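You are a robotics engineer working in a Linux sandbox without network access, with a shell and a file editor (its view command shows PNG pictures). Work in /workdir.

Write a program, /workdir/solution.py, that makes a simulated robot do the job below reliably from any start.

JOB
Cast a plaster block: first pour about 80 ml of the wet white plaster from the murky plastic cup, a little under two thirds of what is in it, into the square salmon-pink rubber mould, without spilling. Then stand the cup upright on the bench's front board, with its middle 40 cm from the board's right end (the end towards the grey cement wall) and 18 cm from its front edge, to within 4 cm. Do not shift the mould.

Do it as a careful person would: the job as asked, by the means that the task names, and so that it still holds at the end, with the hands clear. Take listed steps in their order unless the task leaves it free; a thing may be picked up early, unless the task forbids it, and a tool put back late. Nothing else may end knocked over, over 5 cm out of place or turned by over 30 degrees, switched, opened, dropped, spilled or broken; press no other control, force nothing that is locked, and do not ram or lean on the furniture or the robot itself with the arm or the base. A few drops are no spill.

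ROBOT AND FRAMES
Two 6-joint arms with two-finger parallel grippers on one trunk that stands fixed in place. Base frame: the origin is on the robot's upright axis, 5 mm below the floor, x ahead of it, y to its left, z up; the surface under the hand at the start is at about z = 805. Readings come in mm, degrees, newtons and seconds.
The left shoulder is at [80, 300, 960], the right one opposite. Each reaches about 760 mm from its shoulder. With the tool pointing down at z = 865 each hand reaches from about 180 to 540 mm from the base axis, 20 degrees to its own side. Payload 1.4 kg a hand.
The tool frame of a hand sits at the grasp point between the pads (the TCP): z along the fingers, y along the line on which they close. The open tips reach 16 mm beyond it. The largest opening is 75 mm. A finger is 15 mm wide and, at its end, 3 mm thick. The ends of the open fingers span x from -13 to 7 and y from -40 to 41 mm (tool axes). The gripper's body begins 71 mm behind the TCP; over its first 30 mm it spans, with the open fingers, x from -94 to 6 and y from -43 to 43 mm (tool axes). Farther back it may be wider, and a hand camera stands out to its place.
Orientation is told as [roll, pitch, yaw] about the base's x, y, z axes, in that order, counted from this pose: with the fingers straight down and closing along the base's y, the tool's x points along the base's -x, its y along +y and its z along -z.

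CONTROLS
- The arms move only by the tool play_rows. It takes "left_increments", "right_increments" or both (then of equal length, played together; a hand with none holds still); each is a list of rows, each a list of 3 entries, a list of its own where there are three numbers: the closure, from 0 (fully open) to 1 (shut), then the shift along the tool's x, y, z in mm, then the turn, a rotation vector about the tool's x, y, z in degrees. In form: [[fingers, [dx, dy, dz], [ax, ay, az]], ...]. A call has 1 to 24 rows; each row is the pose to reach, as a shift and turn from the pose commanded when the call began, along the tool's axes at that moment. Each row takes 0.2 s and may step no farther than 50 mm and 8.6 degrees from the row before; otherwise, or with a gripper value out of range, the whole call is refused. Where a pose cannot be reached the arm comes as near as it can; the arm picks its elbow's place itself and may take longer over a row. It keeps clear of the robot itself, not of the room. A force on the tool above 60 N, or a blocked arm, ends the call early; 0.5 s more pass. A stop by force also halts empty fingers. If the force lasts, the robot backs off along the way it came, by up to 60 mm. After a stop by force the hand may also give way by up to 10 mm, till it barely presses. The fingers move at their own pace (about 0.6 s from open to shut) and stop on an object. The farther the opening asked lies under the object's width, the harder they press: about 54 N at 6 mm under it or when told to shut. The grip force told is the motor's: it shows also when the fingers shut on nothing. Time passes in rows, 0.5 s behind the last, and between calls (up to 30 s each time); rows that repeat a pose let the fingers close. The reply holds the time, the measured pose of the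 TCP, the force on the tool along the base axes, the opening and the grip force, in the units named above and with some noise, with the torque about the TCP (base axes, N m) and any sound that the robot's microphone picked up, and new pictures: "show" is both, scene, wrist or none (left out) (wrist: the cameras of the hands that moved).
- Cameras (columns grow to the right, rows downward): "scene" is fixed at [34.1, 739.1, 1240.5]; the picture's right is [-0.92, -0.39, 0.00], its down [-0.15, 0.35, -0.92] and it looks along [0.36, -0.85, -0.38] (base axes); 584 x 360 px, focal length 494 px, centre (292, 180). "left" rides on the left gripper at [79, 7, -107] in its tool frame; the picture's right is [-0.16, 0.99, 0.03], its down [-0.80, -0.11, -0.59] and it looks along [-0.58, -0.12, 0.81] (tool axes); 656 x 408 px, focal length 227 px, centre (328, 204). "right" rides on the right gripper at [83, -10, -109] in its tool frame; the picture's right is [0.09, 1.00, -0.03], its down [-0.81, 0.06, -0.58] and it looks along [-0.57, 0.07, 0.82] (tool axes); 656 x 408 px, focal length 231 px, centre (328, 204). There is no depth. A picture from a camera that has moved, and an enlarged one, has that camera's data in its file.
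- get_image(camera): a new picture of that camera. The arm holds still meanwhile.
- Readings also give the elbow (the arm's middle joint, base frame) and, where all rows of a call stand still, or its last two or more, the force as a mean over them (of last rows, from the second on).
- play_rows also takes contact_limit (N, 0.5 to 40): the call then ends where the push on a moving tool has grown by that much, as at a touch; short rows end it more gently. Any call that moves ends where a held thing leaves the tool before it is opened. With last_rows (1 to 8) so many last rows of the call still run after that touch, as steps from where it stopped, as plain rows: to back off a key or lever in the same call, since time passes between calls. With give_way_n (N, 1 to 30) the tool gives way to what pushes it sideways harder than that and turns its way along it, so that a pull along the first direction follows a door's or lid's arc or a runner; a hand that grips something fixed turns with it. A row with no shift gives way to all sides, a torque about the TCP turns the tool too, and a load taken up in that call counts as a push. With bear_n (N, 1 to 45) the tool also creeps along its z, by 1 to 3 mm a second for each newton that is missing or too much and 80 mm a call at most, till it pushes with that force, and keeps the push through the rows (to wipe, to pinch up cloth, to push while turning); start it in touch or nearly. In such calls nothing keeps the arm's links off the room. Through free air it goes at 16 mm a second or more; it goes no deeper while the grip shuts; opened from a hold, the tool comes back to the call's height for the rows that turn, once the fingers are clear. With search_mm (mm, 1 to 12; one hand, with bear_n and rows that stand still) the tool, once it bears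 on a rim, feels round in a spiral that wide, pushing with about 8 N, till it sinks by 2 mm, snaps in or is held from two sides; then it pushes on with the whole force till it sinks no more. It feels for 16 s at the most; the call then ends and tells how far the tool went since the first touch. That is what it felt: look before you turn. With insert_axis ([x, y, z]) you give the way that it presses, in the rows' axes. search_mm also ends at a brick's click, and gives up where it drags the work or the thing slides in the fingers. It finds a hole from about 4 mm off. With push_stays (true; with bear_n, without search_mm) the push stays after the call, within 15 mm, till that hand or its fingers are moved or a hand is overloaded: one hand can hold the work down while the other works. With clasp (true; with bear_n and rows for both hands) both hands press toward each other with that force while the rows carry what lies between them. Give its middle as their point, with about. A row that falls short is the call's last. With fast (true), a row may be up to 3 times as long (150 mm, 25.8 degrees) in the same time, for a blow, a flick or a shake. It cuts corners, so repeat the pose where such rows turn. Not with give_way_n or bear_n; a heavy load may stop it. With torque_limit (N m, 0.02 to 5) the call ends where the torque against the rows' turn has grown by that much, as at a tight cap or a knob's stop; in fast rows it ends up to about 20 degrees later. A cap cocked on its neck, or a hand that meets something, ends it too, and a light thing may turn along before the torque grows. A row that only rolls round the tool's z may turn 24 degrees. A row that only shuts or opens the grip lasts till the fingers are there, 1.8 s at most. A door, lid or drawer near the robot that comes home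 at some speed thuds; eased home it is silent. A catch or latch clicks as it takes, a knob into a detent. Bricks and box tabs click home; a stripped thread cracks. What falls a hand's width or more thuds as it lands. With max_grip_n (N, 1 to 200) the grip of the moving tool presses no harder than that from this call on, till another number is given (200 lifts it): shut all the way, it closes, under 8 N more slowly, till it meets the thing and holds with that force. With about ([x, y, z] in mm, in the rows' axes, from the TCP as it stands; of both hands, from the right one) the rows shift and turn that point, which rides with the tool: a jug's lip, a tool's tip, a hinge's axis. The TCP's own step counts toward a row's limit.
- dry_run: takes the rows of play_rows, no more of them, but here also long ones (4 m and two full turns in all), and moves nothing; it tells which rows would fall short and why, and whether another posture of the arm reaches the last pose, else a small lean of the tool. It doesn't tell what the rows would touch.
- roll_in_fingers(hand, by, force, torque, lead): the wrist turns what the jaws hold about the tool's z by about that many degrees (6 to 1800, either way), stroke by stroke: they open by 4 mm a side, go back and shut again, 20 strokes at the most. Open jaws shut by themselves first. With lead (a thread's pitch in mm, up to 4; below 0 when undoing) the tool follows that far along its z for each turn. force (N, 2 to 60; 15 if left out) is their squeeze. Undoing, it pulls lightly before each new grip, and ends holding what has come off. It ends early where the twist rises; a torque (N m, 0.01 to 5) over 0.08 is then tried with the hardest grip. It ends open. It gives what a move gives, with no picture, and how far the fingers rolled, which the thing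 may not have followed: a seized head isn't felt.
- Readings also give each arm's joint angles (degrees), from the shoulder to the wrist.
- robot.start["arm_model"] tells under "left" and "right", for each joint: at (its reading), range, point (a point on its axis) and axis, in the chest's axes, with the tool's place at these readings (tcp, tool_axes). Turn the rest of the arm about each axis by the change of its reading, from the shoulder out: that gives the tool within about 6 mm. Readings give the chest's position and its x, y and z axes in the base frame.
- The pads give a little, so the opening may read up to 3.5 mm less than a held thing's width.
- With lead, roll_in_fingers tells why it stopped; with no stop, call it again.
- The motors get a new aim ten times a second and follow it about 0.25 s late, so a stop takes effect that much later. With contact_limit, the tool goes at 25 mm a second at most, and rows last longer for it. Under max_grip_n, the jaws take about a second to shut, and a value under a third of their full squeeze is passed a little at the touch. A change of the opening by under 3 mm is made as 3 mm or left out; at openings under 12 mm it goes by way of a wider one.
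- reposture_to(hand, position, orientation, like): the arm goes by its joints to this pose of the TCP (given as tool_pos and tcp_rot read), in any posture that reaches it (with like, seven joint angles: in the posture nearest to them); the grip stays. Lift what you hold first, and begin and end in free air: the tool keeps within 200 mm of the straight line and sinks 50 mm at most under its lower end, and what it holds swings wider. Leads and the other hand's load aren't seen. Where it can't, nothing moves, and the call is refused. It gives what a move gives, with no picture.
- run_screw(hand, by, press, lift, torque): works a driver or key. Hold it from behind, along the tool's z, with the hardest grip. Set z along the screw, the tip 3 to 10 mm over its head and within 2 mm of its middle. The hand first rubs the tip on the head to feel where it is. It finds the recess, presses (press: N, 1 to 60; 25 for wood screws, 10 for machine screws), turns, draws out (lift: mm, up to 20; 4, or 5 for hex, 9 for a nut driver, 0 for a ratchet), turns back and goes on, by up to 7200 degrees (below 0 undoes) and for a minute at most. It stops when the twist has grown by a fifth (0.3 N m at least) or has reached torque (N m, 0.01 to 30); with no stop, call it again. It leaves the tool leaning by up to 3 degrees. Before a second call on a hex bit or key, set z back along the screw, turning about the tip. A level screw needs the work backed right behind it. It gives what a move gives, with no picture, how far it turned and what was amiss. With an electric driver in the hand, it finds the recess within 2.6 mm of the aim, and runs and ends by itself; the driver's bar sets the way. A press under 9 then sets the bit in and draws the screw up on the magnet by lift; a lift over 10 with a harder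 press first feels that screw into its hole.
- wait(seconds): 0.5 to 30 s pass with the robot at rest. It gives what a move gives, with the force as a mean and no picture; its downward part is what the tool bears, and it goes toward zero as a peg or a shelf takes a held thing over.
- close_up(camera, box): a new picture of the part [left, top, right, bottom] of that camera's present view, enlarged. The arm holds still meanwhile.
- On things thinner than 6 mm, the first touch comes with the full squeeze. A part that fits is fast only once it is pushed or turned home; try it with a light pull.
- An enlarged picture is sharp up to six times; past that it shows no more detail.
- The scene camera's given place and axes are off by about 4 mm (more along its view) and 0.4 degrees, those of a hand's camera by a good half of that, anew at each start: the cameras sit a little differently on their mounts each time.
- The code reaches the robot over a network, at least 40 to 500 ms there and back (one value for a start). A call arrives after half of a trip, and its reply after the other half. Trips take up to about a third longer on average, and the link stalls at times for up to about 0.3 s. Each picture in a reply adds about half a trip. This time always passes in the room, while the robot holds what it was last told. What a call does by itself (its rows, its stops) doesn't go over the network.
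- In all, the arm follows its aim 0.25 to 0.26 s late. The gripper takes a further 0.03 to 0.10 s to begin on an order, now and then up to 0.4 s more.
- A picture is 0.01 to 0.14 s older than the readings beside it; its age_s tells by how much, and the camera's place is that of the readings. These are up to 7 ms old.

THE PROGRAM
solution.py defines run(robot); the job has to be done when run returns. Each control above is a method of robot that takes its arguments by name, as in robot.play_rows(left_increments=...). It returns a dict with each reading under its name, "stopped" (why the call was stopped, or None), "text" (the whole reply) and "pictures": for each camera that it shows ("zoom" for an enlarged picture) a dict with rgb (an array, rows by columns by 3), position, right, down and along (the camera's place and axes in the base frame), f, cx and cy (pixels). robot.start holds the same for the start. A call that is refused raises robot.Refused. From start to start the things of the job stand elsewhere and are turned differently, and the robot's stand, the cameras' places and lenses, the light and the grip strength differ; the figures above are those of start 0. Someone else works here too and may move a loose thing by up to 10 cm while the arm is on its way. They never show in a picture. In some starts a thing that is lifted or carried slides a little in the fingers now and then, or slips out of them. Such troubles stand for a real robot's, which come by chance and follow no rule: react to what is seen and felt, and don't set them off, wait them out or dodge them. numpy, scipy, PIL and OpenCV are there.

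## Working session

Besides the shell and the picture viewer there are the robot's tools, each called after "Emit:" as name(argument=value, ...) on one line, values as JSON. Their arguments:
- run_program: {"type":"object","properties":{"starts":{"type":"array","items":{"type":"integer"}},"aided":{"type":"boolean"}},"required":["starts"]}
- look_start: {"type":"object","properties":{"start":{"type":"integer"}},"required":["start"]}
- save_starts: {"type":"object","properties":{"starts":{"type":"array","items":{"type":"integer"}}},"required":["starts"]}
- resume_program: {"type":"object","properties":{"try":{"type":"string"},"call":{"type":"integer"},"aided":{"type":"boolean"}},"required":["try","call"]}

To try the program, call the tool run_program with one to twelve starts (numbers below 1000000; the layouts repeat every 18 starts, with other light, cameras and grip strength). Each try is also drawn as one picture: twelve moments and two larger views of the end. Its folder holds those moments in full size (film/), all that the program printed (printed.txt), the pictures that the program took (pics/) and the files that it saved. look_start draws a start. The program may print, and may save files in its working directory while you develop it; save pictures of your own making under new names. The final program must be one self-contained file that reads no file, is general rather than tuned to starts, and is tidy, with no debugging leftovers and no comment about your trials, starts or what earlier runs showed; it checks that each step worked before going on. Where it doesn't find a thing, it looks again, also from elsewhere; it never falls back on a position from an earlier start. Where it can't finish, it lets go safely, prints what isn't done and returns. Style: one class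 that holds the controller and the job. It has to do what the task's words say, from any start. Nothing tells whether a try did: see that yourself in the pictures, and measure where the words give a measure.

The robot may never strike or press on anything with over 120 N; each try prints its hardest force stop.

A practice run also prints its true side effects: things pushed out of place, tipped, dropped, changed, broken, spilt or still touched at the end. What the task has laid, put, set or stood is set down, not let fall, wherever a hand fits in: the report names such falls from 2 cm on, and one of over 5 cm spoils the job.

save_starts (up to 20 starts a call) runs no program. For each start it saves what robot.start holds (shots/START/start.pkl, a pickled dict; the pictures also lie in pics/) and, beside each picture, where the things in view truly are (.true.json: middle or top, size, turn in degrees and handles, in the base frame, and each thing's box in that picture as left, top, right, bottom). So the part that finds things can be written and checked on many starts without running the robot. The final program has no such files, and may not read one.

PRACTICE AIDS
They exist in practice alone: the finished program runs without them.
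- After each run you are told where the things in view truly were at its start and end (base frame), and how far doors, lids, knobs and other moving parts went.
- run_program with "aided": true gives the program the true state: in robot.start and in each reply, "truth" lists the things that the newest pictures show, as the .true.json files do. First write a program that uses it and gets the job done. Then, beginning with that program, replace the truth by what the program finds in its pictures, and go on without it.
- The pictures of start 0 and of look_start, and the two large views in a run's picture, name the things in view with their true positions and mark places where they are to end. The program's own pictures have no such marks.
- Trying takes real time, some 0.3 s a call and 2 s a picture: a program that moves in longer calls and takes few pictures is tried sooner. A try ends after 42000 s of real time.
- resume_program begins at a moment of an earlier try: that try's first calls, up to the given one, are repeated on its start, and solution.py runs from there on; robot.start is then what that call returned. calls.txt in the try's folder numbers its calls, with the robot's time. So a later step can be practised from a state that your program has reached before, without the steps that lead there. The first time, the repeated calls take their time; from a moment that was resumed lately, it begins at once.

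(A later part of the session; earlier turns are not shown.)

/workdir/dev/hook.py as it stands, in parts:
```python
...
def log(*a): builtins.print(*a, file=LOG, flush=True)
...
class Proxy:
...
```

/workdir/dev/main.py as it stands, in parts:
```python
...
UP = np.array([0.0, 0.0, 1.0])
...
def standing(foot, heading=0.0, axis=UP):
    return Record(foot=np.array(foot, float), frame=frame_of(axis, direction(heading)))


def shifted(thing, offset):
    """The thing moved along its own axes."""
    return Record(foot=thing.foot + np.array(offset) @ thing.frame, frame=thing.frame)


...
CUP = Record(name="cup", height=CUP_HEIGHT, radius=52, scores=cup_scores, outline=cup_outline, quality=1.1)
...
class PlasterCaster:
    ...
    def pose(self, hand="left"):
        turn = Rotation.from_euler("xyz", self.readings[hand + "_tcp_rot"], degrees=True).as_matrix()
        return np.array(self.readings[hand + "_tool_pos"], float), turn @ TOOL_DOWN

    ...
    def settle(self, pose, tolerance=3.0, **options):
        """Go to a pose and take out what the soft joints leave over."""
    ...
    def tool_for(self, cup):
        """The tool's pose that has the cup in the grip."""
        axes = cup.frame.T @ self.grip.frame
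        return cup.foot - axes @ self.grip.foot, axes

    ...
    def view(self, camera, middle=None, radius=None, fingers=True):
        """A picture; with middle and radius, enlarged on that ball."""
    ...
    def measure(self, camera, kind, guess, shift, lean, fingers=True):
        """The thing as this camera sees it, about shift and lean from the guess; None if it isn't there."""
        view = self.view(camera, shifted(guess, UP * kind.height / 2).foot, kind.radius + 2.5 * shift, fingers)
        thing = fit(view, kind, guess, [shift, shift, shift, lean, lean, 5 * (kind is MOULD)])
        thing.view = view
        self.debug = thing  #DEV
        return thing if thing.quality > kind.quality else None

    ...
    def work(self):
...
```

```bash
cd /workdir/runs; cut -c1-190 008_start0/log.txt; for s in 1 2 4; do echo == $s; grep -A12 set_fingers 008_start$s/log.txt | cut -c1-260; done; for s in 3 5; do grep set_fingers 008_start$s/log.txt; done
```

```text
mv 1 t 2.1 r find_place>go_to_lookout [ 312.8 -330.   999.7] err [ 2.8  0.  -0.3] [-0.3  0.  -0.2] F [4.2, 1.3, 2.9] gap 75.0 0.2 tilt 0.0
 view 1 right find_place TRUE cup [398.0, 25.0, 847.0] t0 z805.0 mould [434.0, 204.0, 819.0]
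  FIT 1 right board q1.55 [ 315.6 -479.6  792.3] [ 1.9 -4.   2.8]
mv 3 t 6.8 l pick_up>find>go_to_lookout [349.2 189.9 989. ] err [-0.8 -0.1 -6. ] [-0.3  1.2 -0.2] F [0.5, 1.1, -2.6] gap 75.0 0.0 tilt 0.0
 view 2 scene pick_up>find>search TRUE cup [398.0, 25.0, 847.0] t0 z805.0 mould [434.0, 204.0, 819.0]
 view 3 left pick_up>find>search TRUE cup [398.0, 25.0, 847.0] t0 z805.0 mould [434.0, 204.0, 819.0]
 view 4 right pick_up>find>search TRUE cup [398.0, 25.0, 847.0] t0 z805.0 mould [434.0, 204.0, 819.0]
 view 5 scene pick_up>find>search TRUE cup [398.0, 25.0, 847.0] t0 z805.0 mould [434.0, 204.0, 819.0]
  FIT 5 scene mould ok q1.35 [443.3 201.6 795.7] d [ 13.3 -13.4  -4.3] turn [-0.3  0.1 -2. ] tilt 0.4
mv 9 t 11.0 l pick_up>find>go_to_lookout [350.9 189.8 995. ] err [ 0.9 -0.2  0. ] [ 0.3 -0.1  0.2] F [-0.9, 0.8, -1.8] gap 75.0 0.3 tilt 0.0
 view 6 scene pick_up>find>search TRUE cup [398.0, 25.0, 847.0] t0 z805.0 mould [434.0, 204.0, 819.0]
 view 7 left pick_up>find>search TRUE cup [398.0, 25.0, 847.0] t0 z805.0 mould [434.0, 204.0, 819.0]
 view 8 right pick_up>find>search TRUE cup [398.0, 25.0, 847.0] t0 z805.0 mould [434.0, 204.0, 819.0]
 view 9 scene pick_up>find>search TRUE cup [398.0, 25.0, 847.0] t0 z805.0 mould [434.0, 204.0, 819.0]
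  FIT 9 scene cup ok q1.95 [402.4  29.3 800. ] d [-2.6  4.3  0. ] turn [ 0.1  0.  -0. ] tilt 0.1
mv 15 t 16.8 l pick_up>settle [343.6  77.2 938.6] err [0.8 0.9 5.5] [-0.8 -0.2  0.7] F [2.1, -0.7, 2.8] gap 75.0 0.2 tilt 0.0
 view 10 left pick_up TRUE cup [398.0, 25.0, 847.0] t0 z805.0 mould [434.0, 204.0, 819.0]
  FIT 10 left cup ok q1.93 [396.8  28.5 798.9] d [-5.7 -0.8 -1.2] turn [0.8 0.8 0. ] tilt 1.1
  LEVEL 10 123.77889821893038 score 3.22 level 59.0 tilt 0.0 range 10 175
mv 18 t 19.3 l pick_up>settle [348.5  65.2 898.6] err [-0.1 -1.   3.5] [-0.3 -0.5 -0.5] F [-0.6, 2.7, 1.3] gap 75.0 0.2 tilt 0.0
 view 11 left pick_up TRUE cup [398.0, 25.0, 847.0] t0 z805.0 mould [434.0, 204.0, 819.0]
  FIT 11 left cup ok q1.81 [397.3  27.9 799.1] d [ 0.5 -0.5  0.3] turn [-0.1 -0.2 -0. ] tilt 0.9
mv 21 t 22.1 l pick_up>settle [357.2  58.5 842.9] err [-0.5 -0.5 -0.1] [ 0.  -0.2 -0.4] F [0.0, -0.1, 4.0] gap 75.0 0.1 tilt 0.0
 view 12 left pick_up TRUE cup [398.0, 25.0, 847.0] t0 z805.0 mould [434.0, 204.0, 819.0]
  FIT 12 left cup ok q1.70 [398.6  28.5 799.1] d [ 1.3  0.6 -0.1] turn [ 0.5  0.5 -0. ] tilt 1.6
mv 24 t 24.4 l pick_up>settle [376.5  46.2 832.2] err [-2.3  2.3 -2.6] [ 0.2 -0.   0.1] F [-5.0, 2.8, 2.8] gap 75.0 0.1 tilt 0.0
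mv 25 t 25.4 l pick_up>settle [379.7  43.1 835.8] err [ 0.9 -0.8  1. ] [ 0.  -0.1  0.1] F [-5.2, 2.2, -1.4] gap 75.0 0.0 tilt 0.0
 view 13 left pick_up TRUE cup [398.0, 25.0, 847.0] t0 z805.0 mould [434.0, 204.0, 819.0]
  FIT 13 left cup ok q1.71 [399.4  28.8 800.2] d [0.9 0.4 1.2] turn [-0.1  0.3 -0. ] tilt 1.8
mv 28 t 27.8 l pick_up>settle [400.   28.3 834.3] err [ 0.6 -0.5  1.1] [ 0.1 -0.4  0.2] F [-2.1, -0.1, 1.0] gap 75.0 0.0 tilt 0.0
 view 14 left pick_up TRUE cup [398.0, 25.0, 847.0] t0 z805.0 mould [434.0, 204.0, 819.0]
  FIT 14 left cup ok q1.54 [400.   29.  800.5] d [0.6 0.2 0.2] turn [-0.1 -0.2 -0. ] tilt 1.5
mv 31 t 31.2 l pick_up>set_fingers [400.   27.5 834.2] err [ 0.  -0.8 -0.1] [-0.1  0.5 -0.3] F [-1.4, 0.9, 1.5] gap 59.8 22.2 tilt 0.0
 view 15 left pick_up>watch_grip TRUE cup [398.0, 25.0, 847.0] t0 z805.0 mould [434.0, 204.0, 819.0]
  FIT 15 left cup ok q1.24 [406.   23.9 799.5] d [ 6.  -3.7 -1.7] turn [-1.8 -3.1 -0. ] tilt 1.8
mv 34 t 34.0 l pick_up>settle [386.8  39.1 861.7] err [ -9.9   8.2 -19.8] [ 2.4  2.9 -0.2] F [-1.4, 0.6, -4.0] gap 59.8 22.0 tilt 0.0
mv 35 t 35.4 l pick_up>settle [395.   32.8 877.3] err [-1.7  1.9 -4.2] [0.7 1.1 0. ] F [-0.8, 0.5, -4.6] gap 59.8 22.0 tilt 0.0
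 view 16 left pick_up>watch_grip TRUE cup [394.0, 28.0, 889.0] t3 z845.0 mould [434.0, 204.0, 819.0]
  FIT 16 left cup ok q1.40 [400.7  28.3 842.1] d [ 2.1 -2.3 -0.1] turn [-1.4 -1.1 -0. ] tilt 1.1
mv 38 t 39.1 l pour>settle [420.  164.9 897. ] err [ 1.5 -6.8  6. ] [ 1.8 -1.5 -0.7] F [-3.0, 1.7, -4.0] gap 59.8 22.7 tilt 0.0
mv 39 t 40.0 l pour>settle [422.5 171.1 895.5] err [ 4.  -0.6  4.5] [ 0.1 -0.9  0.5] F [3.0, -0.9, -2.4] gap 59.8 22.0 tilt 0.0
mv 40 t 41.1 l pour>settle [418.1 172.1 891.7] err [-0.4  0.4  0.7] [-0.1 -0.1  0.1] F [3.7, -2.2, -2.9] gap 59.8 21.6 tilt 0.0
 view 17 left pour TRUE cup [419.0, 170.0, 905.0] t3 z861.0 mould [434.0, 204.0, 819.0]
mv 42 t 43.7 l pour>tip [407.2 157.9 908.2] err [-1.5  1.2  2.7] [ 0.1 -0.4  1.3] F [-0.8, 0.8, -2.0] gap 59.8 22.7 tilt 26.3
 view 18 left pour>watch_grip TRUE cup [411.0, 160.0, 919.0] t28 z860.0 mould [434.0, 204.0, 819.0]
  FIT 18 left cup ok q1.49 [405.5 146.3 874.1] d [-0.1  0.4 -0.3] turn [-0.4  1.  -0. ] tilt 27.4
 view 19 left pour TRUE cup [411.0, 160.0, 919.0] t28 z860.0 mould [434.0, 204.0, 819.0]
  FIT 19 left mould ok q1.29 [436.2 208.6 796.6] d [-7.1  7.  -3.9] turn [ 1.5 -0.9 -1.3] tilt 2.0
mv 47 t 46.3 l pour>settle [399.7 161.6 896.5] err [ 0.4  1.2 -3.6] [-0.1  1.5  0.6] F [4.3, -0.8, -0.8] gap 59.8 22.2 tilt 26.3
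mv 48 t 47.3 l pour>settle [400.1 159.8 900.9] err [ 0.8 -0.6  0.8] [-0.3 -0.2 -0.3] F [4.1, -0.9, -2.4] gap 59.8 22.0 tilt 26.3
 view 20 left pour TRUE cup [404.0, 163.0, 912.0] t26 z853.0 mould [434.0, 204.0, 819.0]
  FIT 20 left mould ok q1.20 [436.8 207.3 796.3] d [ 0.7 -1.3 -0.3] turn [ 0.1 -0.4 -0.1] tilt 2.1
mv 51 t 49.5 l pour>tip [394.1 156.3 891.4] err [-3.   0.3  0.7] [ 0.9 -0.6  0.2] F [-3.0, 1.1, -3.9] gap 59.8 22.2 tilt 36.3
mv 52 t 53.0 l pour>tip [400.4 153.4 891.8] err [ 4.3 -1.1  2.7] [ 0.1 -0.9  1.2] F [-2.1, -0.2, 0.1] gap 59.8 21.8 tilt 56.4
mv 53 t 54.8 l pour>tip [399.  155.2 888.1] err [ 2.2 -0.4  0.9] [ 0.1 -0.3  0.3] F [1.7, -0.3, -1.7] gap 59.8 22.0 tilt 63.4
 view 21 scene pour TRUE cup [405.0, 161.0, 892.0] t62 z831.0 mould [434.0, 204.0, 819.0]
 view 22 left pour TRUE cup [405.0, 161.0, 892.0] t62 z831.0 mould [434.0, 204.0, 819.0]
mv 58 t 61.4 l pour>tip [398.4 158.3 899. ] err [-0.9 -0.5 -0.5] [-0.9  1.5 -0.6] F [3.1, -0.9, -0.9] gap 59.8 22.1 tilt 26.3
 view 23 left pour>watch_grip TRUE cup [403.0, 161.0, 910.0] t27 z851.0 mould [434.0, 204.0, 819.0]
  FIT 23 left cup ok q1.46 [397.5 146.5 863.9] d [ 1.2 -0.7 -0.8] turn [-0.  -0.7  0. ] tilt 26.1
 view 24 left pour TRUE cup [403.0, 161.0, 910.0] t27 z851.0 mould [434.0, 204.0, 819.0]
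  FIT 24 left mould ok q1.41 [437.  206.9 796.5] d [ 0.1 -0.4  0.2] turn [-0.3 -0.4 -0.2] tilt 1.8
  LEVEL 23 75.88704046912679 score 1.93 level 39.5 tilt 27.6 range 25 128
mv 64 t 68.6 l pour>tip [395.8 156.6 891.7] err [0.7 0.6 2.7] [ 1.  -1.7  0.8] F [-4.2, -0.4, -1.3] gap 59.8 22.4 tilt 59.4
mv 65 t 71.0 l pour>tip [398.  157.3 884.6] err [ 0.9 -1.7 -0.4] [ 0.1 -0.   0.3] F [-6.9, -1.0, -0.7] gap 59.8 21.7 tilt 71.4
 view 25 scene pour TRUE cup [404.0, 163.0, 887.0] t70 z828.0 mould [434.0, 204.0, 819.0]
 view 26 left pour TRUE cup [404.0, 163.0, 887.0] t70 z828.0 mould [434.0, 204.0, 819.0]
mv 70 t 77.8 l pour>tip [398.1 160.4 899.9] err [ 0.3  0.7 -0.5] [-1.   1.7 -0.5] F [1.0, 1.4, 0.1] gap 59.8 21.7 tilt 26.3
 view 27 left pour>watch_grip TRUE cup [403.0, 163.0, 911.0] t28 z852.0 mould [434.0, 204.0, 819.0]
  FIT 27 left cup ok q1.47 [397.  148.3 864.8] d [ 0.   0.  -0.1] turn [-0.1 -0.   0. ] tilt 26.4
 view 28 left pour TRUE cup [403.0, 163.0, 911.0] t28 z852.0 mould [434.0, 204.0, 819.0]
  FIT 28 left mould ok q1.49 [436.1 206.  797.9] d [-0.8 -0.9  1.4] turn [-0.8 -0.2 -0.2] tilt 1.1
  LEVEL 27 46.01206978938436 score 2.03 level 26.0 tilt 27.5 range 21 80
mv 76 t 84.6 l pour>tip [407.3 174.7 888.2] err [ 0.7 -0.4  5.1] [-0.5 -0.5 -0.6] F [1.1, -1.5, 0.4] gap 59.8 21.7 tilt 0.0
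 view 29 left put_in_place>watch_grip TRUE cup [408.0, 174.0, 902.0] t1 z859.0 mould [434.0, 204.0, 819.0]
  FIT 29 left cup ok q1.31 [417.6 175.9 852.7] d [ 0.4 -0.2  0.4] turn [ 0.2 -0.7  0. ] tilt 1.8
mv 80 t 92.4 l put_in_place [469.3 -62.4 879.5] err [ 0.   4.5 -2.8] [ 0.1 -0.2  0.2] F [-6.9, 5.0, -1.0] gap 59.8 21.8 tilt 0.0
 view 30 left put_in_place>watch_grip TRUE cup [469.0, -67.0, 891.0] t4 z846.0 mould [434.0, 204.0, 819.0]
  FIT 30 left cup ok q1.38 [475.3 -67.4 844.2] d [-0.6  0.5  0.5] turn [ 0.3  0.2 -0. ] tilt 1.8
mv 83 t 94.4 l put_in_place>settle [468.8 -65.8 865.7] err [-0.6  1.1 -0. ] [ 0.7  0.5 -0.2] F [-2.1, 2.0, 0.0] gap 59.8 22.1 tilt 0.0
 view 31 right put_in_place TRUE cup [469.0, -69.0, 877.0] t4 z831.0 mould [434.0, 204.0, 819.0]
  FIT 31 right cup NO q0.78 [474.5 -68.8 852.1] d [1.8 3.9 4.6] turn [-0.7 -0.1 -0. ] tilt 4.3
mv 86 t 96.5 l put_in_place>stand_down>settle [471.8 -70.  857.2] err [ 2.6 -3.3  5.5] [-0.8 -0.7 -0.2] F [0.7, -0.1, 1.8] gap 59.8 22.1 tilt 0.0
mv 87 t 97.5 l put_in_place>stand_down>settle [469.7 -68.7 852.8] err [ 0.5 -2.   1.1] [-0.5 -0.5 -0.2] F [0.9, 0.3, 0.5] gap 59.8 21.7 tilt 0.0
mv 88 t 98.5 l put_in_place>stand_down [469.3 -67.1 847.1] err [-0.3  1.5 -1.7] [0.4 0.5 0. ] F [-1.4, -0.1, 2.3] gap 59.8 21.3 tilt 0.0
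mv 89 t 99.5 l put_in_place>stand_down [468.3 -66.7 842.3] err [-0.9  0.3 -0.8] [ 0.2  0.1 -0. ] F [0.1, 0.7, 1.1] gap 59.8 21.2 tilt 0.0
mv 90 t 100.5 l put_in_place>stand_down [468.4 -67.5 839.2] err [ 0.2 -0.9  0.9] [-0.1 -0.1  0. ] F [0.6, 0.7, 0.8] gap 59.8 21.6 tilt 0.0
mv 91 t 101.4 l put_in_place>stand_down [468.9 -67.8 837.2] err [ 0.6 -0.4  2. ] [-0.2 -0.2 -0. ] F [-0.5, 1.9, 2.2] gap 59.8 21.4 tilt 0.0
mv 92 t 102.4 l put_in_place>stand_down [471.2 -69.6 836.6] err [ 2.4 -1.9  3.4] [-0.5 -0.6  0. ] F [-0.5, -0.6, 2.5] gap 59.8 22.0 tilt 0.0
mv 93 t 103.4 l put_in_place>stand_down [472.9 -71.4 836.2] err [ 1.8 -1.9  3.6] [-0.5 -0.5  0. ] F [0.3, -0.8, 3.0] gap 59.8 21.6 tilt 0.0
 view 32 left put_in_place>stand_down TRUE cup [473.0, -75.0, 848.0] t2 z804.0 mould [434.0, 204.0, 819.0]
mv 95 t 106.0 l put_in_place>stand_down>set_fingers [473.2 -71.5 834.5] err [ 0.3 -0.1 -1.7] [0. 0. 0.] F [0.2, -0.7, 0.8] gap 74.7 0.0 tilt 0.0
 view 33 left put_in_place>stand_down TRUE cup [473.0, -75.0, 847.0] t0 z805.0 mould [434.0, 204.0, 819.0]
mv 97 t 109.3 l put_in_place>withdraw [420.5 -23.5 867.6] err [ -0.7   1.1 -11.9] [ 0.6  0.8 -0.1] F [5.6, -3.3, -2.2] gap 74.7 0.0 tilt 0.0
mv 98 t 113.1 l put_in_place>withdraw>go_to_lookout [345.9 191.8 997.8] err [-4.1  1.8  2.8] [ 0.2 -0.1 -0.4] F [-6.3, 0.7, -3.4] gap 74.7 0.1 tilt 0.0
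 view 34 right put_in_place TRUE cup [473.0, -75.0, 847.0] t0 z805.0 mould [434.0, 204.0, 819.0]
  FIT 34 right cup ok q1.74 [481.9 -72.6 819.2] d [ 7.  -1.   1.6] turn [0.2 2.1 0. ] tilt 2.9
PRINT Poured 78 ml; the cup stands at its place.
END poured 77.76682842954602 content 46.01206978938436 clock 113.1 cpu 7.093314687 calls 100
 view 35 scene search TRUE cup [473.0, -75.0, 847.0] t0 z805.0 mould [434.0, 204.0, 819.0]
 view 36 scene search TRUE cup [473.0, -75.0, 847.0] t0 z805.0 mould [434.0, 204.0, 819.0]
  FIT 36 scene cup NO q0.30 [443.6 256.1 811.4] d [ -1.4 -23.9  11.4] turn [-0.2 -0.2  0. ] tilt 0.2
 view 37 scene search TRUE cup [473.0, -75.0, 847.0] t0 z805.0 mould [434.0, 204.0, 819.0]
  FIT 37 scene cup ok q1.78 [477.6 -70.1 799.7] d [-2.4 -0.1 -0.3] turn [-0.   0.1 -0. ] tilt 0.1
  LEVEL 37 46.49091113531989 score 3.15 level 26.6 tilt 0.0 range 5 175
CHECK end scene 46.49091113531989 3.15
 view 38 right search TRUE cup [473.0, -75.0, 847.0] t0 z805.0 mould [434.0, 204.0, 819.0]
 view 39 right search TRUE cup [473.0, -75.0, 847.0] t0 z805.0 mould [434.0, 204.0, 819.0]
  FIT 39 right cup NO q0.48 [470.8 177.5 807.7] d [-19.2  -2.5   7.7] turn [-2.2  3.4 -0.1] tilt 4.0
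 view 40 right search TRUE cup [473.0, -75.0, 847.0] t0 z805.0 mould [434.0, 204.0, 819.0]
  FIT 40 right cup NO q0.61 [ 462.2 -109.7  798.9] d [-7.8 -4.7 -1.1] turn [ 0.9 -3.3 -0.1] tilt 3.4
 view 41 right search TRUE cup [473.0, -75.0, 847.0] t0 z805.0 mould [434.0, 204.0, 819.0]
  FIT 41 right cup NO q0.59 [ 467.5 -106.1  788.1] d [ -7.5  -6.1 -11.9] turn [-3.5 -1.4  0. ] tilt 3.8
== 1
mv 31 t 26.7 l pick_up>set_fingers [449.2 -13.4 824.9] err [ 0.8 -0.7  0.2] [-0.3  0.2 -0.6] F [0.3, -0.7, 0.0] gap 43.6 18.7 tilt 0.0
 view 15 left pick_up>watch_grip TRUE cup [447.0, -15.0, 837.0] t0 z795.0 mould [424.0, 237.0, 809.0]
  FIT 15 left cup NO q0.90 [441.8 -18.3 793.8] d [-7.1 -3.5  1.9] turn [2.8 1.4 0. ] tilt 3.5
 view 16 left pick_up>watch_grip TRUE cup [447.0, -15.0, 837.0] t0 z795.0 mould [424.0, 237.0, 809.0]
  FIT 16 left cup NO q0.90 [448.3 -22.3 793.1] d [-0.6 -7.4  1.2] turn [ 1.9 -1.5 -0.1] tilt 0.6
PRINT Starting afresh: the cup is not to be seen in the fingers.
mv 36 t 29.5 l let_go [439.4  -4.9 845.6] err [-10.    8.7 -25.9] [2.8 3.6 0.1] F [0.1, 0.2, -3.8] gap 34.4 19.9 tilt 0.0
PRINT p is not to be seen in the fingers

During handling of the above exception, another exception occurred:

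Traceback (most recent call last):
  File "solution.py", line 729, in run
== 2
mv 31 t 28.9 l pick_up>set_fingers [425.5 -42.2 827. ] err [ 1.3 -1.   1.7] [-0.1  0.1 -0. ] F [-3.1, 1.8, -0.6] gap 46.9 18.3 tilt 0.0
 view 15 left pick_up>watch_grip TRUE cup [424.0, -47.0, 840.0] t0 z797.0 mould [492.0, 201.0, 811.0]
  FIT 15 left cup NO q0.85 [421.9 -50.2 792.1] d [-3.5 -7.4 -1.9] turn [ 1.1 -0.3 -0. ] tilt 1.7
 view 16 left pick_up>watch_grip TRUE cup [424.0, -47.0, 840.0] t1 z797.0 mould [492.0, 201.0, 811.0]
  FIT 16 left cup NO q0.86 [427.9 -56.1 796.1] d [  2.5 -13.2   2.1] turn [ 2.8  1.1 -0.2] tilt 3.8
PRINT Starting afresh: the cup is not to be seen in the fingers.
mv 36 t 31.5 l let_go [413.2 -31.5 842.3] err [-10.6  11.5 -28.3] [3.  3.6 0.1] F [0.8, -0.3, -4.7] gap 35.0 20.4 tilt 0.0
PRINT p is not to be seen in the fingers

During handling of the above exception, another exception occurred:

Traceback (most recent call last):
  File "solution.py", line 729, in run
== 4
mv 31 t 23.5 l pick_up>set_fingers [423.8 -36.1 845.8] err [ 1.2 -0.9  0.7] [-0.3 -0.1 -0.1] F [-2.0, 1.5, 1.8] gap 47.6 17.1 tilt 0.0
 view 15 left pick_up>watch_grip TRUE cup [424.0, -29.0, 852.0] t0 z809.0 mould [478.0, 215.0, 823.0]
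  FIT 15 left cup NO q0.82 [422.9 -42.8 811.4] d [-1.8 -4.8 -1.5] turn [ 0.4 -1.8  0. ] tilt 2.7
 view 16 left pick_up>watch_grip TRUE cup [424.0, -29.0, 852.0] t0 z809.0 mould [478.0, 215.0, 823.0]
  FIT 16 left cup NO q0.68 [439.5 -60.6 808.2] d [ 14.8 -22.6  -4.6] turn [-8.8  2.2  0.4] tilt 11.1
PRINT Starting afresh: the cup is not to be seen in the fingers.
mv 36 t 25.3 l let_go [413.8 -22.8 866.4] err [-10.3   9.8 -24.5] [3.  3.4 0.1] F [1.8, -3.0, -4.2] gap 40.0 20.3 tilt 0.0
mv 37 t 26.8 l let_go>stand_down>settle [427.4 -34.8 871.5] err [ 3.  -1.2 10.6] [-0.8 -0.8  0.1] F [-2.6, 0.2, 1.8] gap 36.0 20.7 tilt 0.0
PRINT ured', d.poured, 'content', d.content, 'clock', d.readings['clock'], 'cpu', time.process_time() - t, 'calls', d.robot.calls); level('end')
    ~~~~~~^^
  File "solution.py", line 665, in work
    self.let_go()
    ~~~~~~~~~~~^^
mv 32 t 36.0 l pick_up>set_fingers [371.8  24.8 821.2] err [ 0.5 -0.3  0. ] [-0.  -0.1  0.1] F [0.1, 1.0, 1.9] gap 58.9 23.6 tilt 0.0
mv 98 t 123.0 l put_in_place>stand_down>set_fingers [446.1 -94.2 827.2] err [ 2.1 -2.6  1.2] [-0.7 -0.7 -0. ] F [-1.1, 0.2, 2.9] gap 74.9 0.0 tilt 0.0
mv 33 t 34.1 l pick_up>set_fingers [474.1  57.3 825. ] err [ 0.1  1.  -0.3] [0.3 0.2 0.1] F [-3.2, 1.5, 1.6] gap 59.7 22.7 tilt 0.0
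mv 59 t 64.8 l let_go>stand_down>set_fingers [470.9  56.  826.8] err [ 1.  -0.9  1.1] [-0.2 -0.4  0.1] F [0.4, 1.2, 1.1] gap 74.7 0.1 tilt 0.0
mv 92 t 98.9 l pick_up>set_fingers [471.1  57.2 825.4] err [-0.1  1.2  0. ] [ 0.3 -0.   0.1] F [-2.0, 1.9, 1.1] gap 59.7 22.2 tilt 0.0
mv 118 t 129.6 l let_go>stand_down>set_fingers [468.7  54.2 827.3] err [ 1.2 -0.7  0.9] [-0.3 -0.5 -0. ] F [-0.3, 0.3, 1.8] gap 74.7 0.0 tilt 0.0
mv 153 t 164.9 l pick_up>set_fingers [467.4  54.8 825.6] err [0.3 0.3 0.2] [0.3 0.1 0.1] F [-2.9, 2.3, 1.1] gap 60.0 19.9 tilt 0.0
mv 180 t 196.8 l let_go>stand_down>set_fingers [466.7  49.  827.8] err [ 2.4 -1.9  2. ] [-0.6 -0.8 -0. ] F [0.9, -0.3, 1.1] gap 74.7 0.1 tilt 0.0
mv 213 t 230.3 l pick_up>set_fingers [465.   51.7 824.9] err [-0.1 -0.4  0.2] [ 0.1 -0.1 -0.1] F [-2.4, 2.6, 1.4] gap 59.7 22.0 tilt 0.0
mv 239 t 261.3 l let_go>stand_down>set_fingers [462.   48.4 825.4] err [0.4 0.3 0.1] [0. 0. 0.] F [-0.7, -0.1, 1.9] gap 74.7 0.1 tilt 0.0
```

View /workdir/runs/008_start1/film.png

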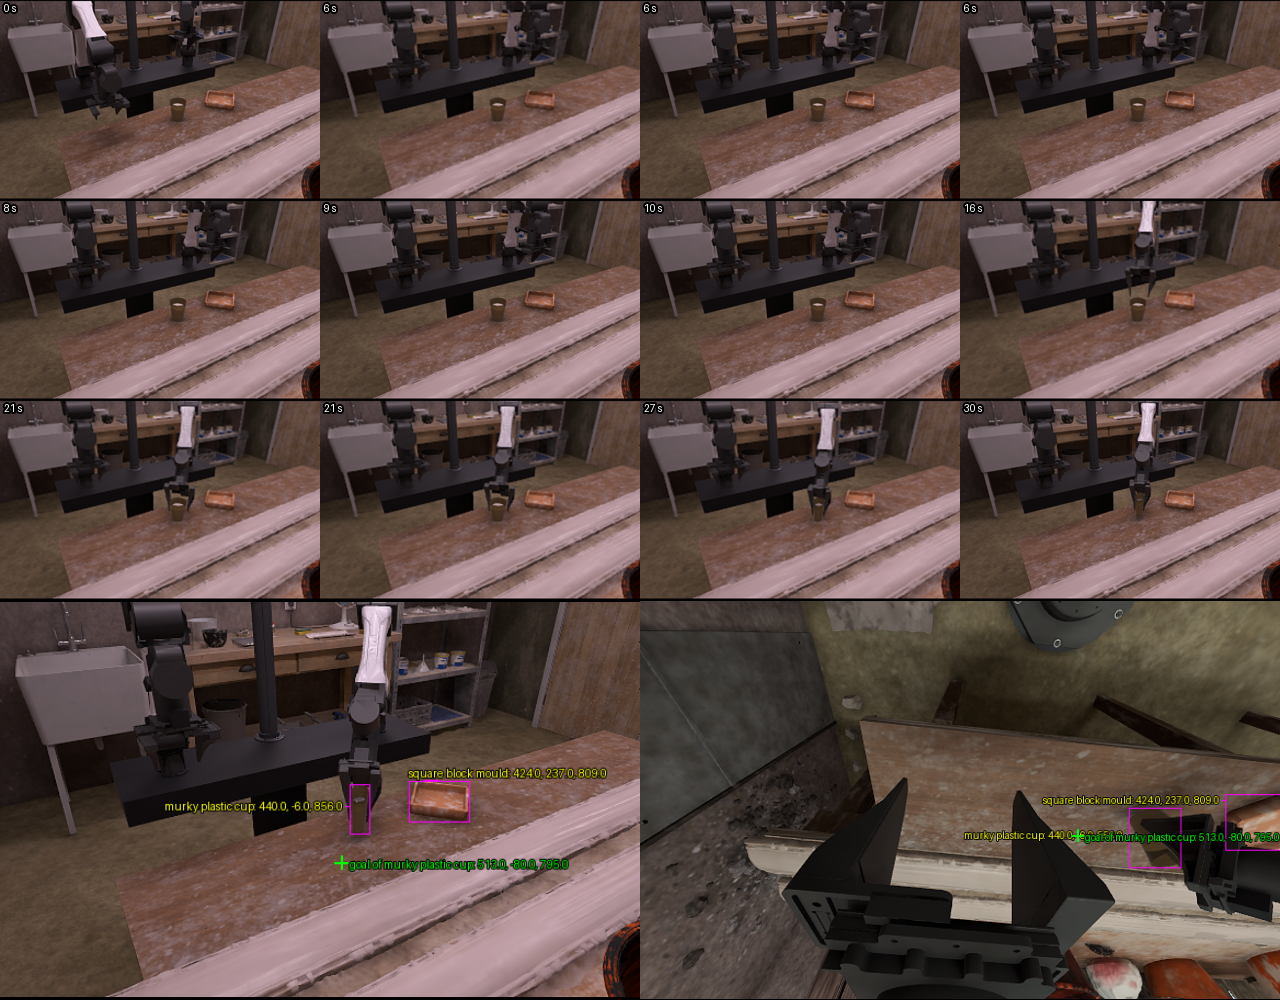

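```bash
cd /workdir/dev; cat > x1.py <<'E'

class Done(Exception): pass
class X(Dev):
    def squeeze(s,F,n=8):
        s.readings=s.robot.play_rows(left_increments=[[1 if F else 0,[0,0,0],[0,0,0]]]*n,max_grip_n=F or 10)
        return s.readings['left_finger_gap'],s.readings['left_grasp_force']
    def set_fingers(s,shut):
        cup=s.site; h=np.degrees(np.arctan2(*cup.frame[0,1::-1]))
        def at(b,u):
            nonlocal cup
            c=s.measure('left',CUP,cup,4,1,fingers=False)
            if c: cup=standing(c.foot,h,c.frame[2])
            s.settle(s.tool_for(shifted(cup,[-b,0,u])),tolerance=1.5,speed=6)
            return cup.frame@(s.pose()[0]-cup.foot)
        for b in (0,5,10,14):
            rel=at(b,0); log('X back',b,rel,s.squeeze(4,12)); s.view('scene',cup.foot+50*UP,70); s.squeeze(0,4)
        k=int(s.robot.T['murky plastic cup']['centre'][1])%2
        rel=at(*[(0,0),(11,-3)][k])
        log('X ramp',k,rel,[(F,)+s.squeeze(F) for F in (4,6,8,10,12,14,16,18,20,22,24,27,30,34,40)])
        raise Done
def run(robot):
    try: X(Proxy(robot)).work()
    except Done: pass
E
cat main.py hook.py x1.py > ../solution.py
```

```text
(no output)
```

Emit:
run_program(starts=[0,1,2,3,4,5,6,7,8,9,10,11], aided=true)

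```text
start 0: the program ran to its end; ended at 109 s after 84 calls; force stops 0; side effects: cup is still touched; picture: runs/009_start0/film.png
truly, at the start (base frame, mm): murky plastic cup middle [398.0, 25.0, 847.0], turned 69.0 degrees; square block mould middle [434.0, 204.0, 819.0], turned 58.0 degrees; right of the front board top [433.0, -204.0, 805.0], turned -86.0 degrees; front cornice mould middle [587.0, 463.0, 821.0], turned -86.0 degrees; back cornice mould middle [746.0, 474.0, 821.0], turned -86.0 degrees
truly, at the end (base frame, mm): murky plastic cup middle [402.0, 30.0, 847.0], turned 69.0 degrees; square block mould middle [434.0, 204.0, 819.0], turned 58.0 degrees; right of the front board top [433.0, -204.0, 805.0], turned -86.0 degrees

start 1: the program ran to its end; ended at 98 s after 85 calls; force stops 0; side effects: cup broken; cup is still touched; picture: runs/009_start1/film.png
truly, at the start (base frame, mm): murky plastic cup middle [445.0, -17.0, 837.0], turned 49.0 degrees; square block mould middle [424.0, 237.0, 809.0], turned -46.0 degrees; right of the front board top [476.0, -211.0, 795.0], turned -89.0 degrees
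truly, at the end (base frame, mm): murky plastic cup middle [451.0, -13.0, 837.0], turned 48.0 degrees; square block mould middle [424.0, 237.0, 809.0], turned -46.0 degrees; right of the front board top [476.0, -211.0, 795.0], turned -89.0 degrees

start 2: the program ran to its end; ended at 102 s after 82 calls; force stops 0; side effects: cup broken; cup is still touched; picture: runs/009_start2/film.png
truly, at the start (base frame, mm): murky plastic cup middle [422.0, -48.0, 840.0], turned -61.0 degrees; square block mould middle [492.0, 201.0, 811.0], turned -101.0 degrees; right of the front board top [413.0, -250.0, 797.0], turned -96.0 degrees; front cornice mould middle [681.0, 379.0, 813.0], turned -96.0 degrees
truly, at the end (base frame, mm): murky plastic cup middle [421.0, -49.0, 840.0], turned -63.0 degrees; square block mould middle [492.0, 201.0, 811.0], turned -101.0 degrees; right of the front board top [413.0, -250.0, 797.0], turned -96.0 degrees

start 3: the program ran to its end; ended at 115 s after 81 calls; force stops 0; side effects: cup is still touched; picture: runs/009_start3/film.png
truly, at the start (base frame, mm): murky plastic cup middle [362.0, 24.0, 840.0], turned 12.0 degrees; square block mould middle [493.0, 315.0, 812.0], turned -96.0 degrees; right of the front board top [413.0, -226.0, 798.0], turned -93.0 degrees; front cornice mould middle [648.0, 417.0, 814.0], turned -93.0 degrees; back cornice mould middle [807.0, 409.0, 814.0], turned -93.0 degrees
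truly, at the end (base frame, mm): murky plastic cup middle [360.0, 23.0, 840.0], turned 12.0 degrees; square block mould middle [493.0, 315.0, 812.0], turned -96.0 degrees; right of the front board top [413.0, -226.0, 798.0], turned -93.0 degrees

start 4: the program ran to its end; ended at 85 s after 79 calls; force stops 0; side effects: cup broken; cup is still touched; picture: runs/009_start4/film.png
truly, at the start (base frame, mm): murky plastic cup middle [424.0, -27.0, 852.0], turned 77.0 degrees; square block mould middle [478.0, 215.0, 823.0], turned -16.0 degrees; right of the front board top [409.0, -291.0, 809.0], turned -96.0 degrees; front cornice mould middle [678.0, 338.0, 825.0], turned -96.0 degrees; back cornice mould middle [837.0, 321.0, 825.0], turned -96.0 degrees
truly, at the end (base frame, mm): murky plastic cup middle [427.0, -28.0, 852.0], turned 77.0 degrees; square block mould middle [478.0, 215.0, 823.0], turned -16.0 degrees; right of the front board top [409.0, -291.0, 809.0], turned -96.0 degrees; front cornice mould middle [678.0, 338.0, 825.0], turned -96.0 degrees

start 5: the program ran to its end; ended at 114 s after 85 calls; force stops 0; side effects: cup is still touched; picture: runs/009_start5/film.png
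truly, at the start (base frame, mm): murky plastic cup middle [473.0, 54.0, 844.0], turned 117.0 degrees; square block mould middle [389.0, 205.0, 816.0], turned 3.0 degrees; right of the front board top [467.0, -182.0, 802.0], turned -87.0 degrees; front cornice mould middle [636.0, 480.0, 818.0], turned -87.0 degrees; back cornice mould middle [796.0, 488.0, 818.0], turned -87.0 degrees
truly, at the end (base frame, mm): murky plastic cup middle [474.0, 48.0, 844.0], turned 117.0 degrees; square block mould middle [389.0, 205.0, 816.0], turned 3.0 degrees; right of the front board top [467.0, -182.0, 802.0], turned -87.0 degrees

start 6: the program ran to its end; ended at 114 s after 84 calls; force stops 0; side effects: cup broken; cup is still touched; picture: runs/009_start6/film.png
truly, at the start (base frame, mm): murky plastic cup middle [473.0, 148.0, 851.0], turned -170.0 degrees; square block mould middle [323.0, 284.0, 822.0], turned 78.0 degrees; right of the front board top [437.0, -166.0, 808.0], turned -84.0 degrees; front cornice mould middle [566.0, 506.0, 824.0], turned -84.0 degrees; back cornice mould middle [725.0, 523.0, 824.0], turned -84.0 degrees
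truly, at the end (base frame, mm): murky plastic cup middle [473.0, 144.0, 851.0], turned -171.0 degrees; square block mould middle [323.0, 284.0, 822.0], turned 78.0 degrees; right of the front board top [437.0, -166.0, 808.0], turned -84.0 degrees; front cornice mould middle [566.0, 506.0, 824.0], turned -84.0 degrees

start 7: the program ran to its end; ended at 148 s after 112 calls; force stops 0; side effects: cup is still touched; picture: runs/009_start7/film.png
truly, at the start (base frame, mm): murky plastic cup middle [415.0, -101.0, 838.0], turned -157.0 degrees; square block mould middle [464.0, 239.0, 809.0], turned -175.0 degrees; right of the front board top [462.0, -279.0, 795.0], turned -90.0 degrees; front cornice mould middle [662.0, 376.0, 811.0], turned -90.0 degrees; back cornice mould middle [822.0, 376.0, 811.0], turned -90.0 degrees
truly, at the end (base frame, mm): murky plastic cup middle [415.0, -101.0, 838.0], turned -157.0 degrees; square block mould middle [464.0, 239.0, 809.0], turned -175.0 degrees; right of the front board top [462.0, -279.0, 795.0], turned -90.0 degrees
Starting afresh: the cup is not where it was.

start 8: the program ran to its end; ended at 89 s after 83 calls; force stops 0; side effects: cup is still touched; picture: runs/009_start8/film.png
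truly, at the start (base frame, mm): murky plastic cup middle [505.0, -52.0, 836.0], turned -128.0 degrees; square block mould middle [534.0, 203.0, 808.0], turned -106.0 degrees; right of the front board top [471.0, -277.0, 794.0], turned -94.0 degrees
truly, at the end (base frame, mm): murky plastic cup middle [508.0, -48.0, 837.0], turned -129.0 degrees; square block mould middle [534.0, 203.0, 808.0], turned -106.0 degrees; right of the front board top [471.0, -277.0, 794.0], turned -94.0 degrees

start 9: the program ran to its end; ended at 105 s after 80 calls; force stops 0; side effects: cup is still touched; picture: runs/009_start9/film.png
truly, at the start (base frame, mm): murky plastic cup middle [464.0, 72.0, 840.0], turned 66.0 degrees; square block mould middle [456.0, 324.0, 811.0], turned 10.0 degrees; right of the front board top [461.0, -196.0, 797.0], turned -88.0 degrees
truly, at the end (base frame, mm): murky plastic cup middle [462.0, 70.0, 840.0], turned 67.0 degrees; square block mould middle [456.0, 324.0, 811.0], turned 10.0 degrees; right of the front board top [461.0, -196.0, 797.0], turned -88.0 degrees; front cornice mould middle [635.0, 465.0, 813.0], turned -88.0 degrees

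start 10: the program ran to its end; ended at 112 s after 82 calls; force stops 0; side effects: cup is still touched; picture: runs/009_start10/film.png
truly, at the start (base frame, mm): murky plastic cup middle [404.0, 30.0, 850.0], turned 58.0 degrees; square block mould middle [346.0, 181.0, 822.0], turned -125.0 degrees; right of the front board top [403.0, -223.0, 808.0], turned -89.0 degrees; front cornice mould middle [592.0, 435.0, 824.0], turned -89.0 degrees; back cornice mould middle [752.0, 438.0, 824.0], turned -89.0 degrees
truly, at the end (base frame, mm): murky plastic cup middle [405.0, 39.0, 850.0], turned 57.0 degrees; square block mould middle [346.0, 181.0, 822.0], turned -125.0 degrees; right of the front board top [403.0, -223.0, 808.0], turned -89.0 degrees; front cornice mould middle [592.0, 435.0, 824.0], turned -89.0 degrees

start 11: the program ran to its end; ended at 88 s after 83 calls; force stops 0; side effects: cup is still touched; picture: runs/009_start11/film.png
truly, at the start (base frame, mm): murky plastic cup middle [420.0, 118.0, 837.0], turned -7.0 degrees; square block mould middle [419.0, 274.0, 808.0], turned 67.0 degrees; right of the front board top [445.0, -224.0, 794.0], turned -85.0 degrees; front cornice mould middle [594.0, 444.0, 810.0], turned -85.0 degrees
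truly, at the end (base frame, mm): murky plastic cup middle [425.0, 125.0, 837.0], turned -8.0 degrees; square block mould middle [419.0, 274.0, 808.0], turned 67.0 degrees; right of the front board top [445.0, -224.0, 794.0], turned -85.0 degrees; front cornice mould middle [594.0, 444.0, 810.0], turned -85.0 degrees
```

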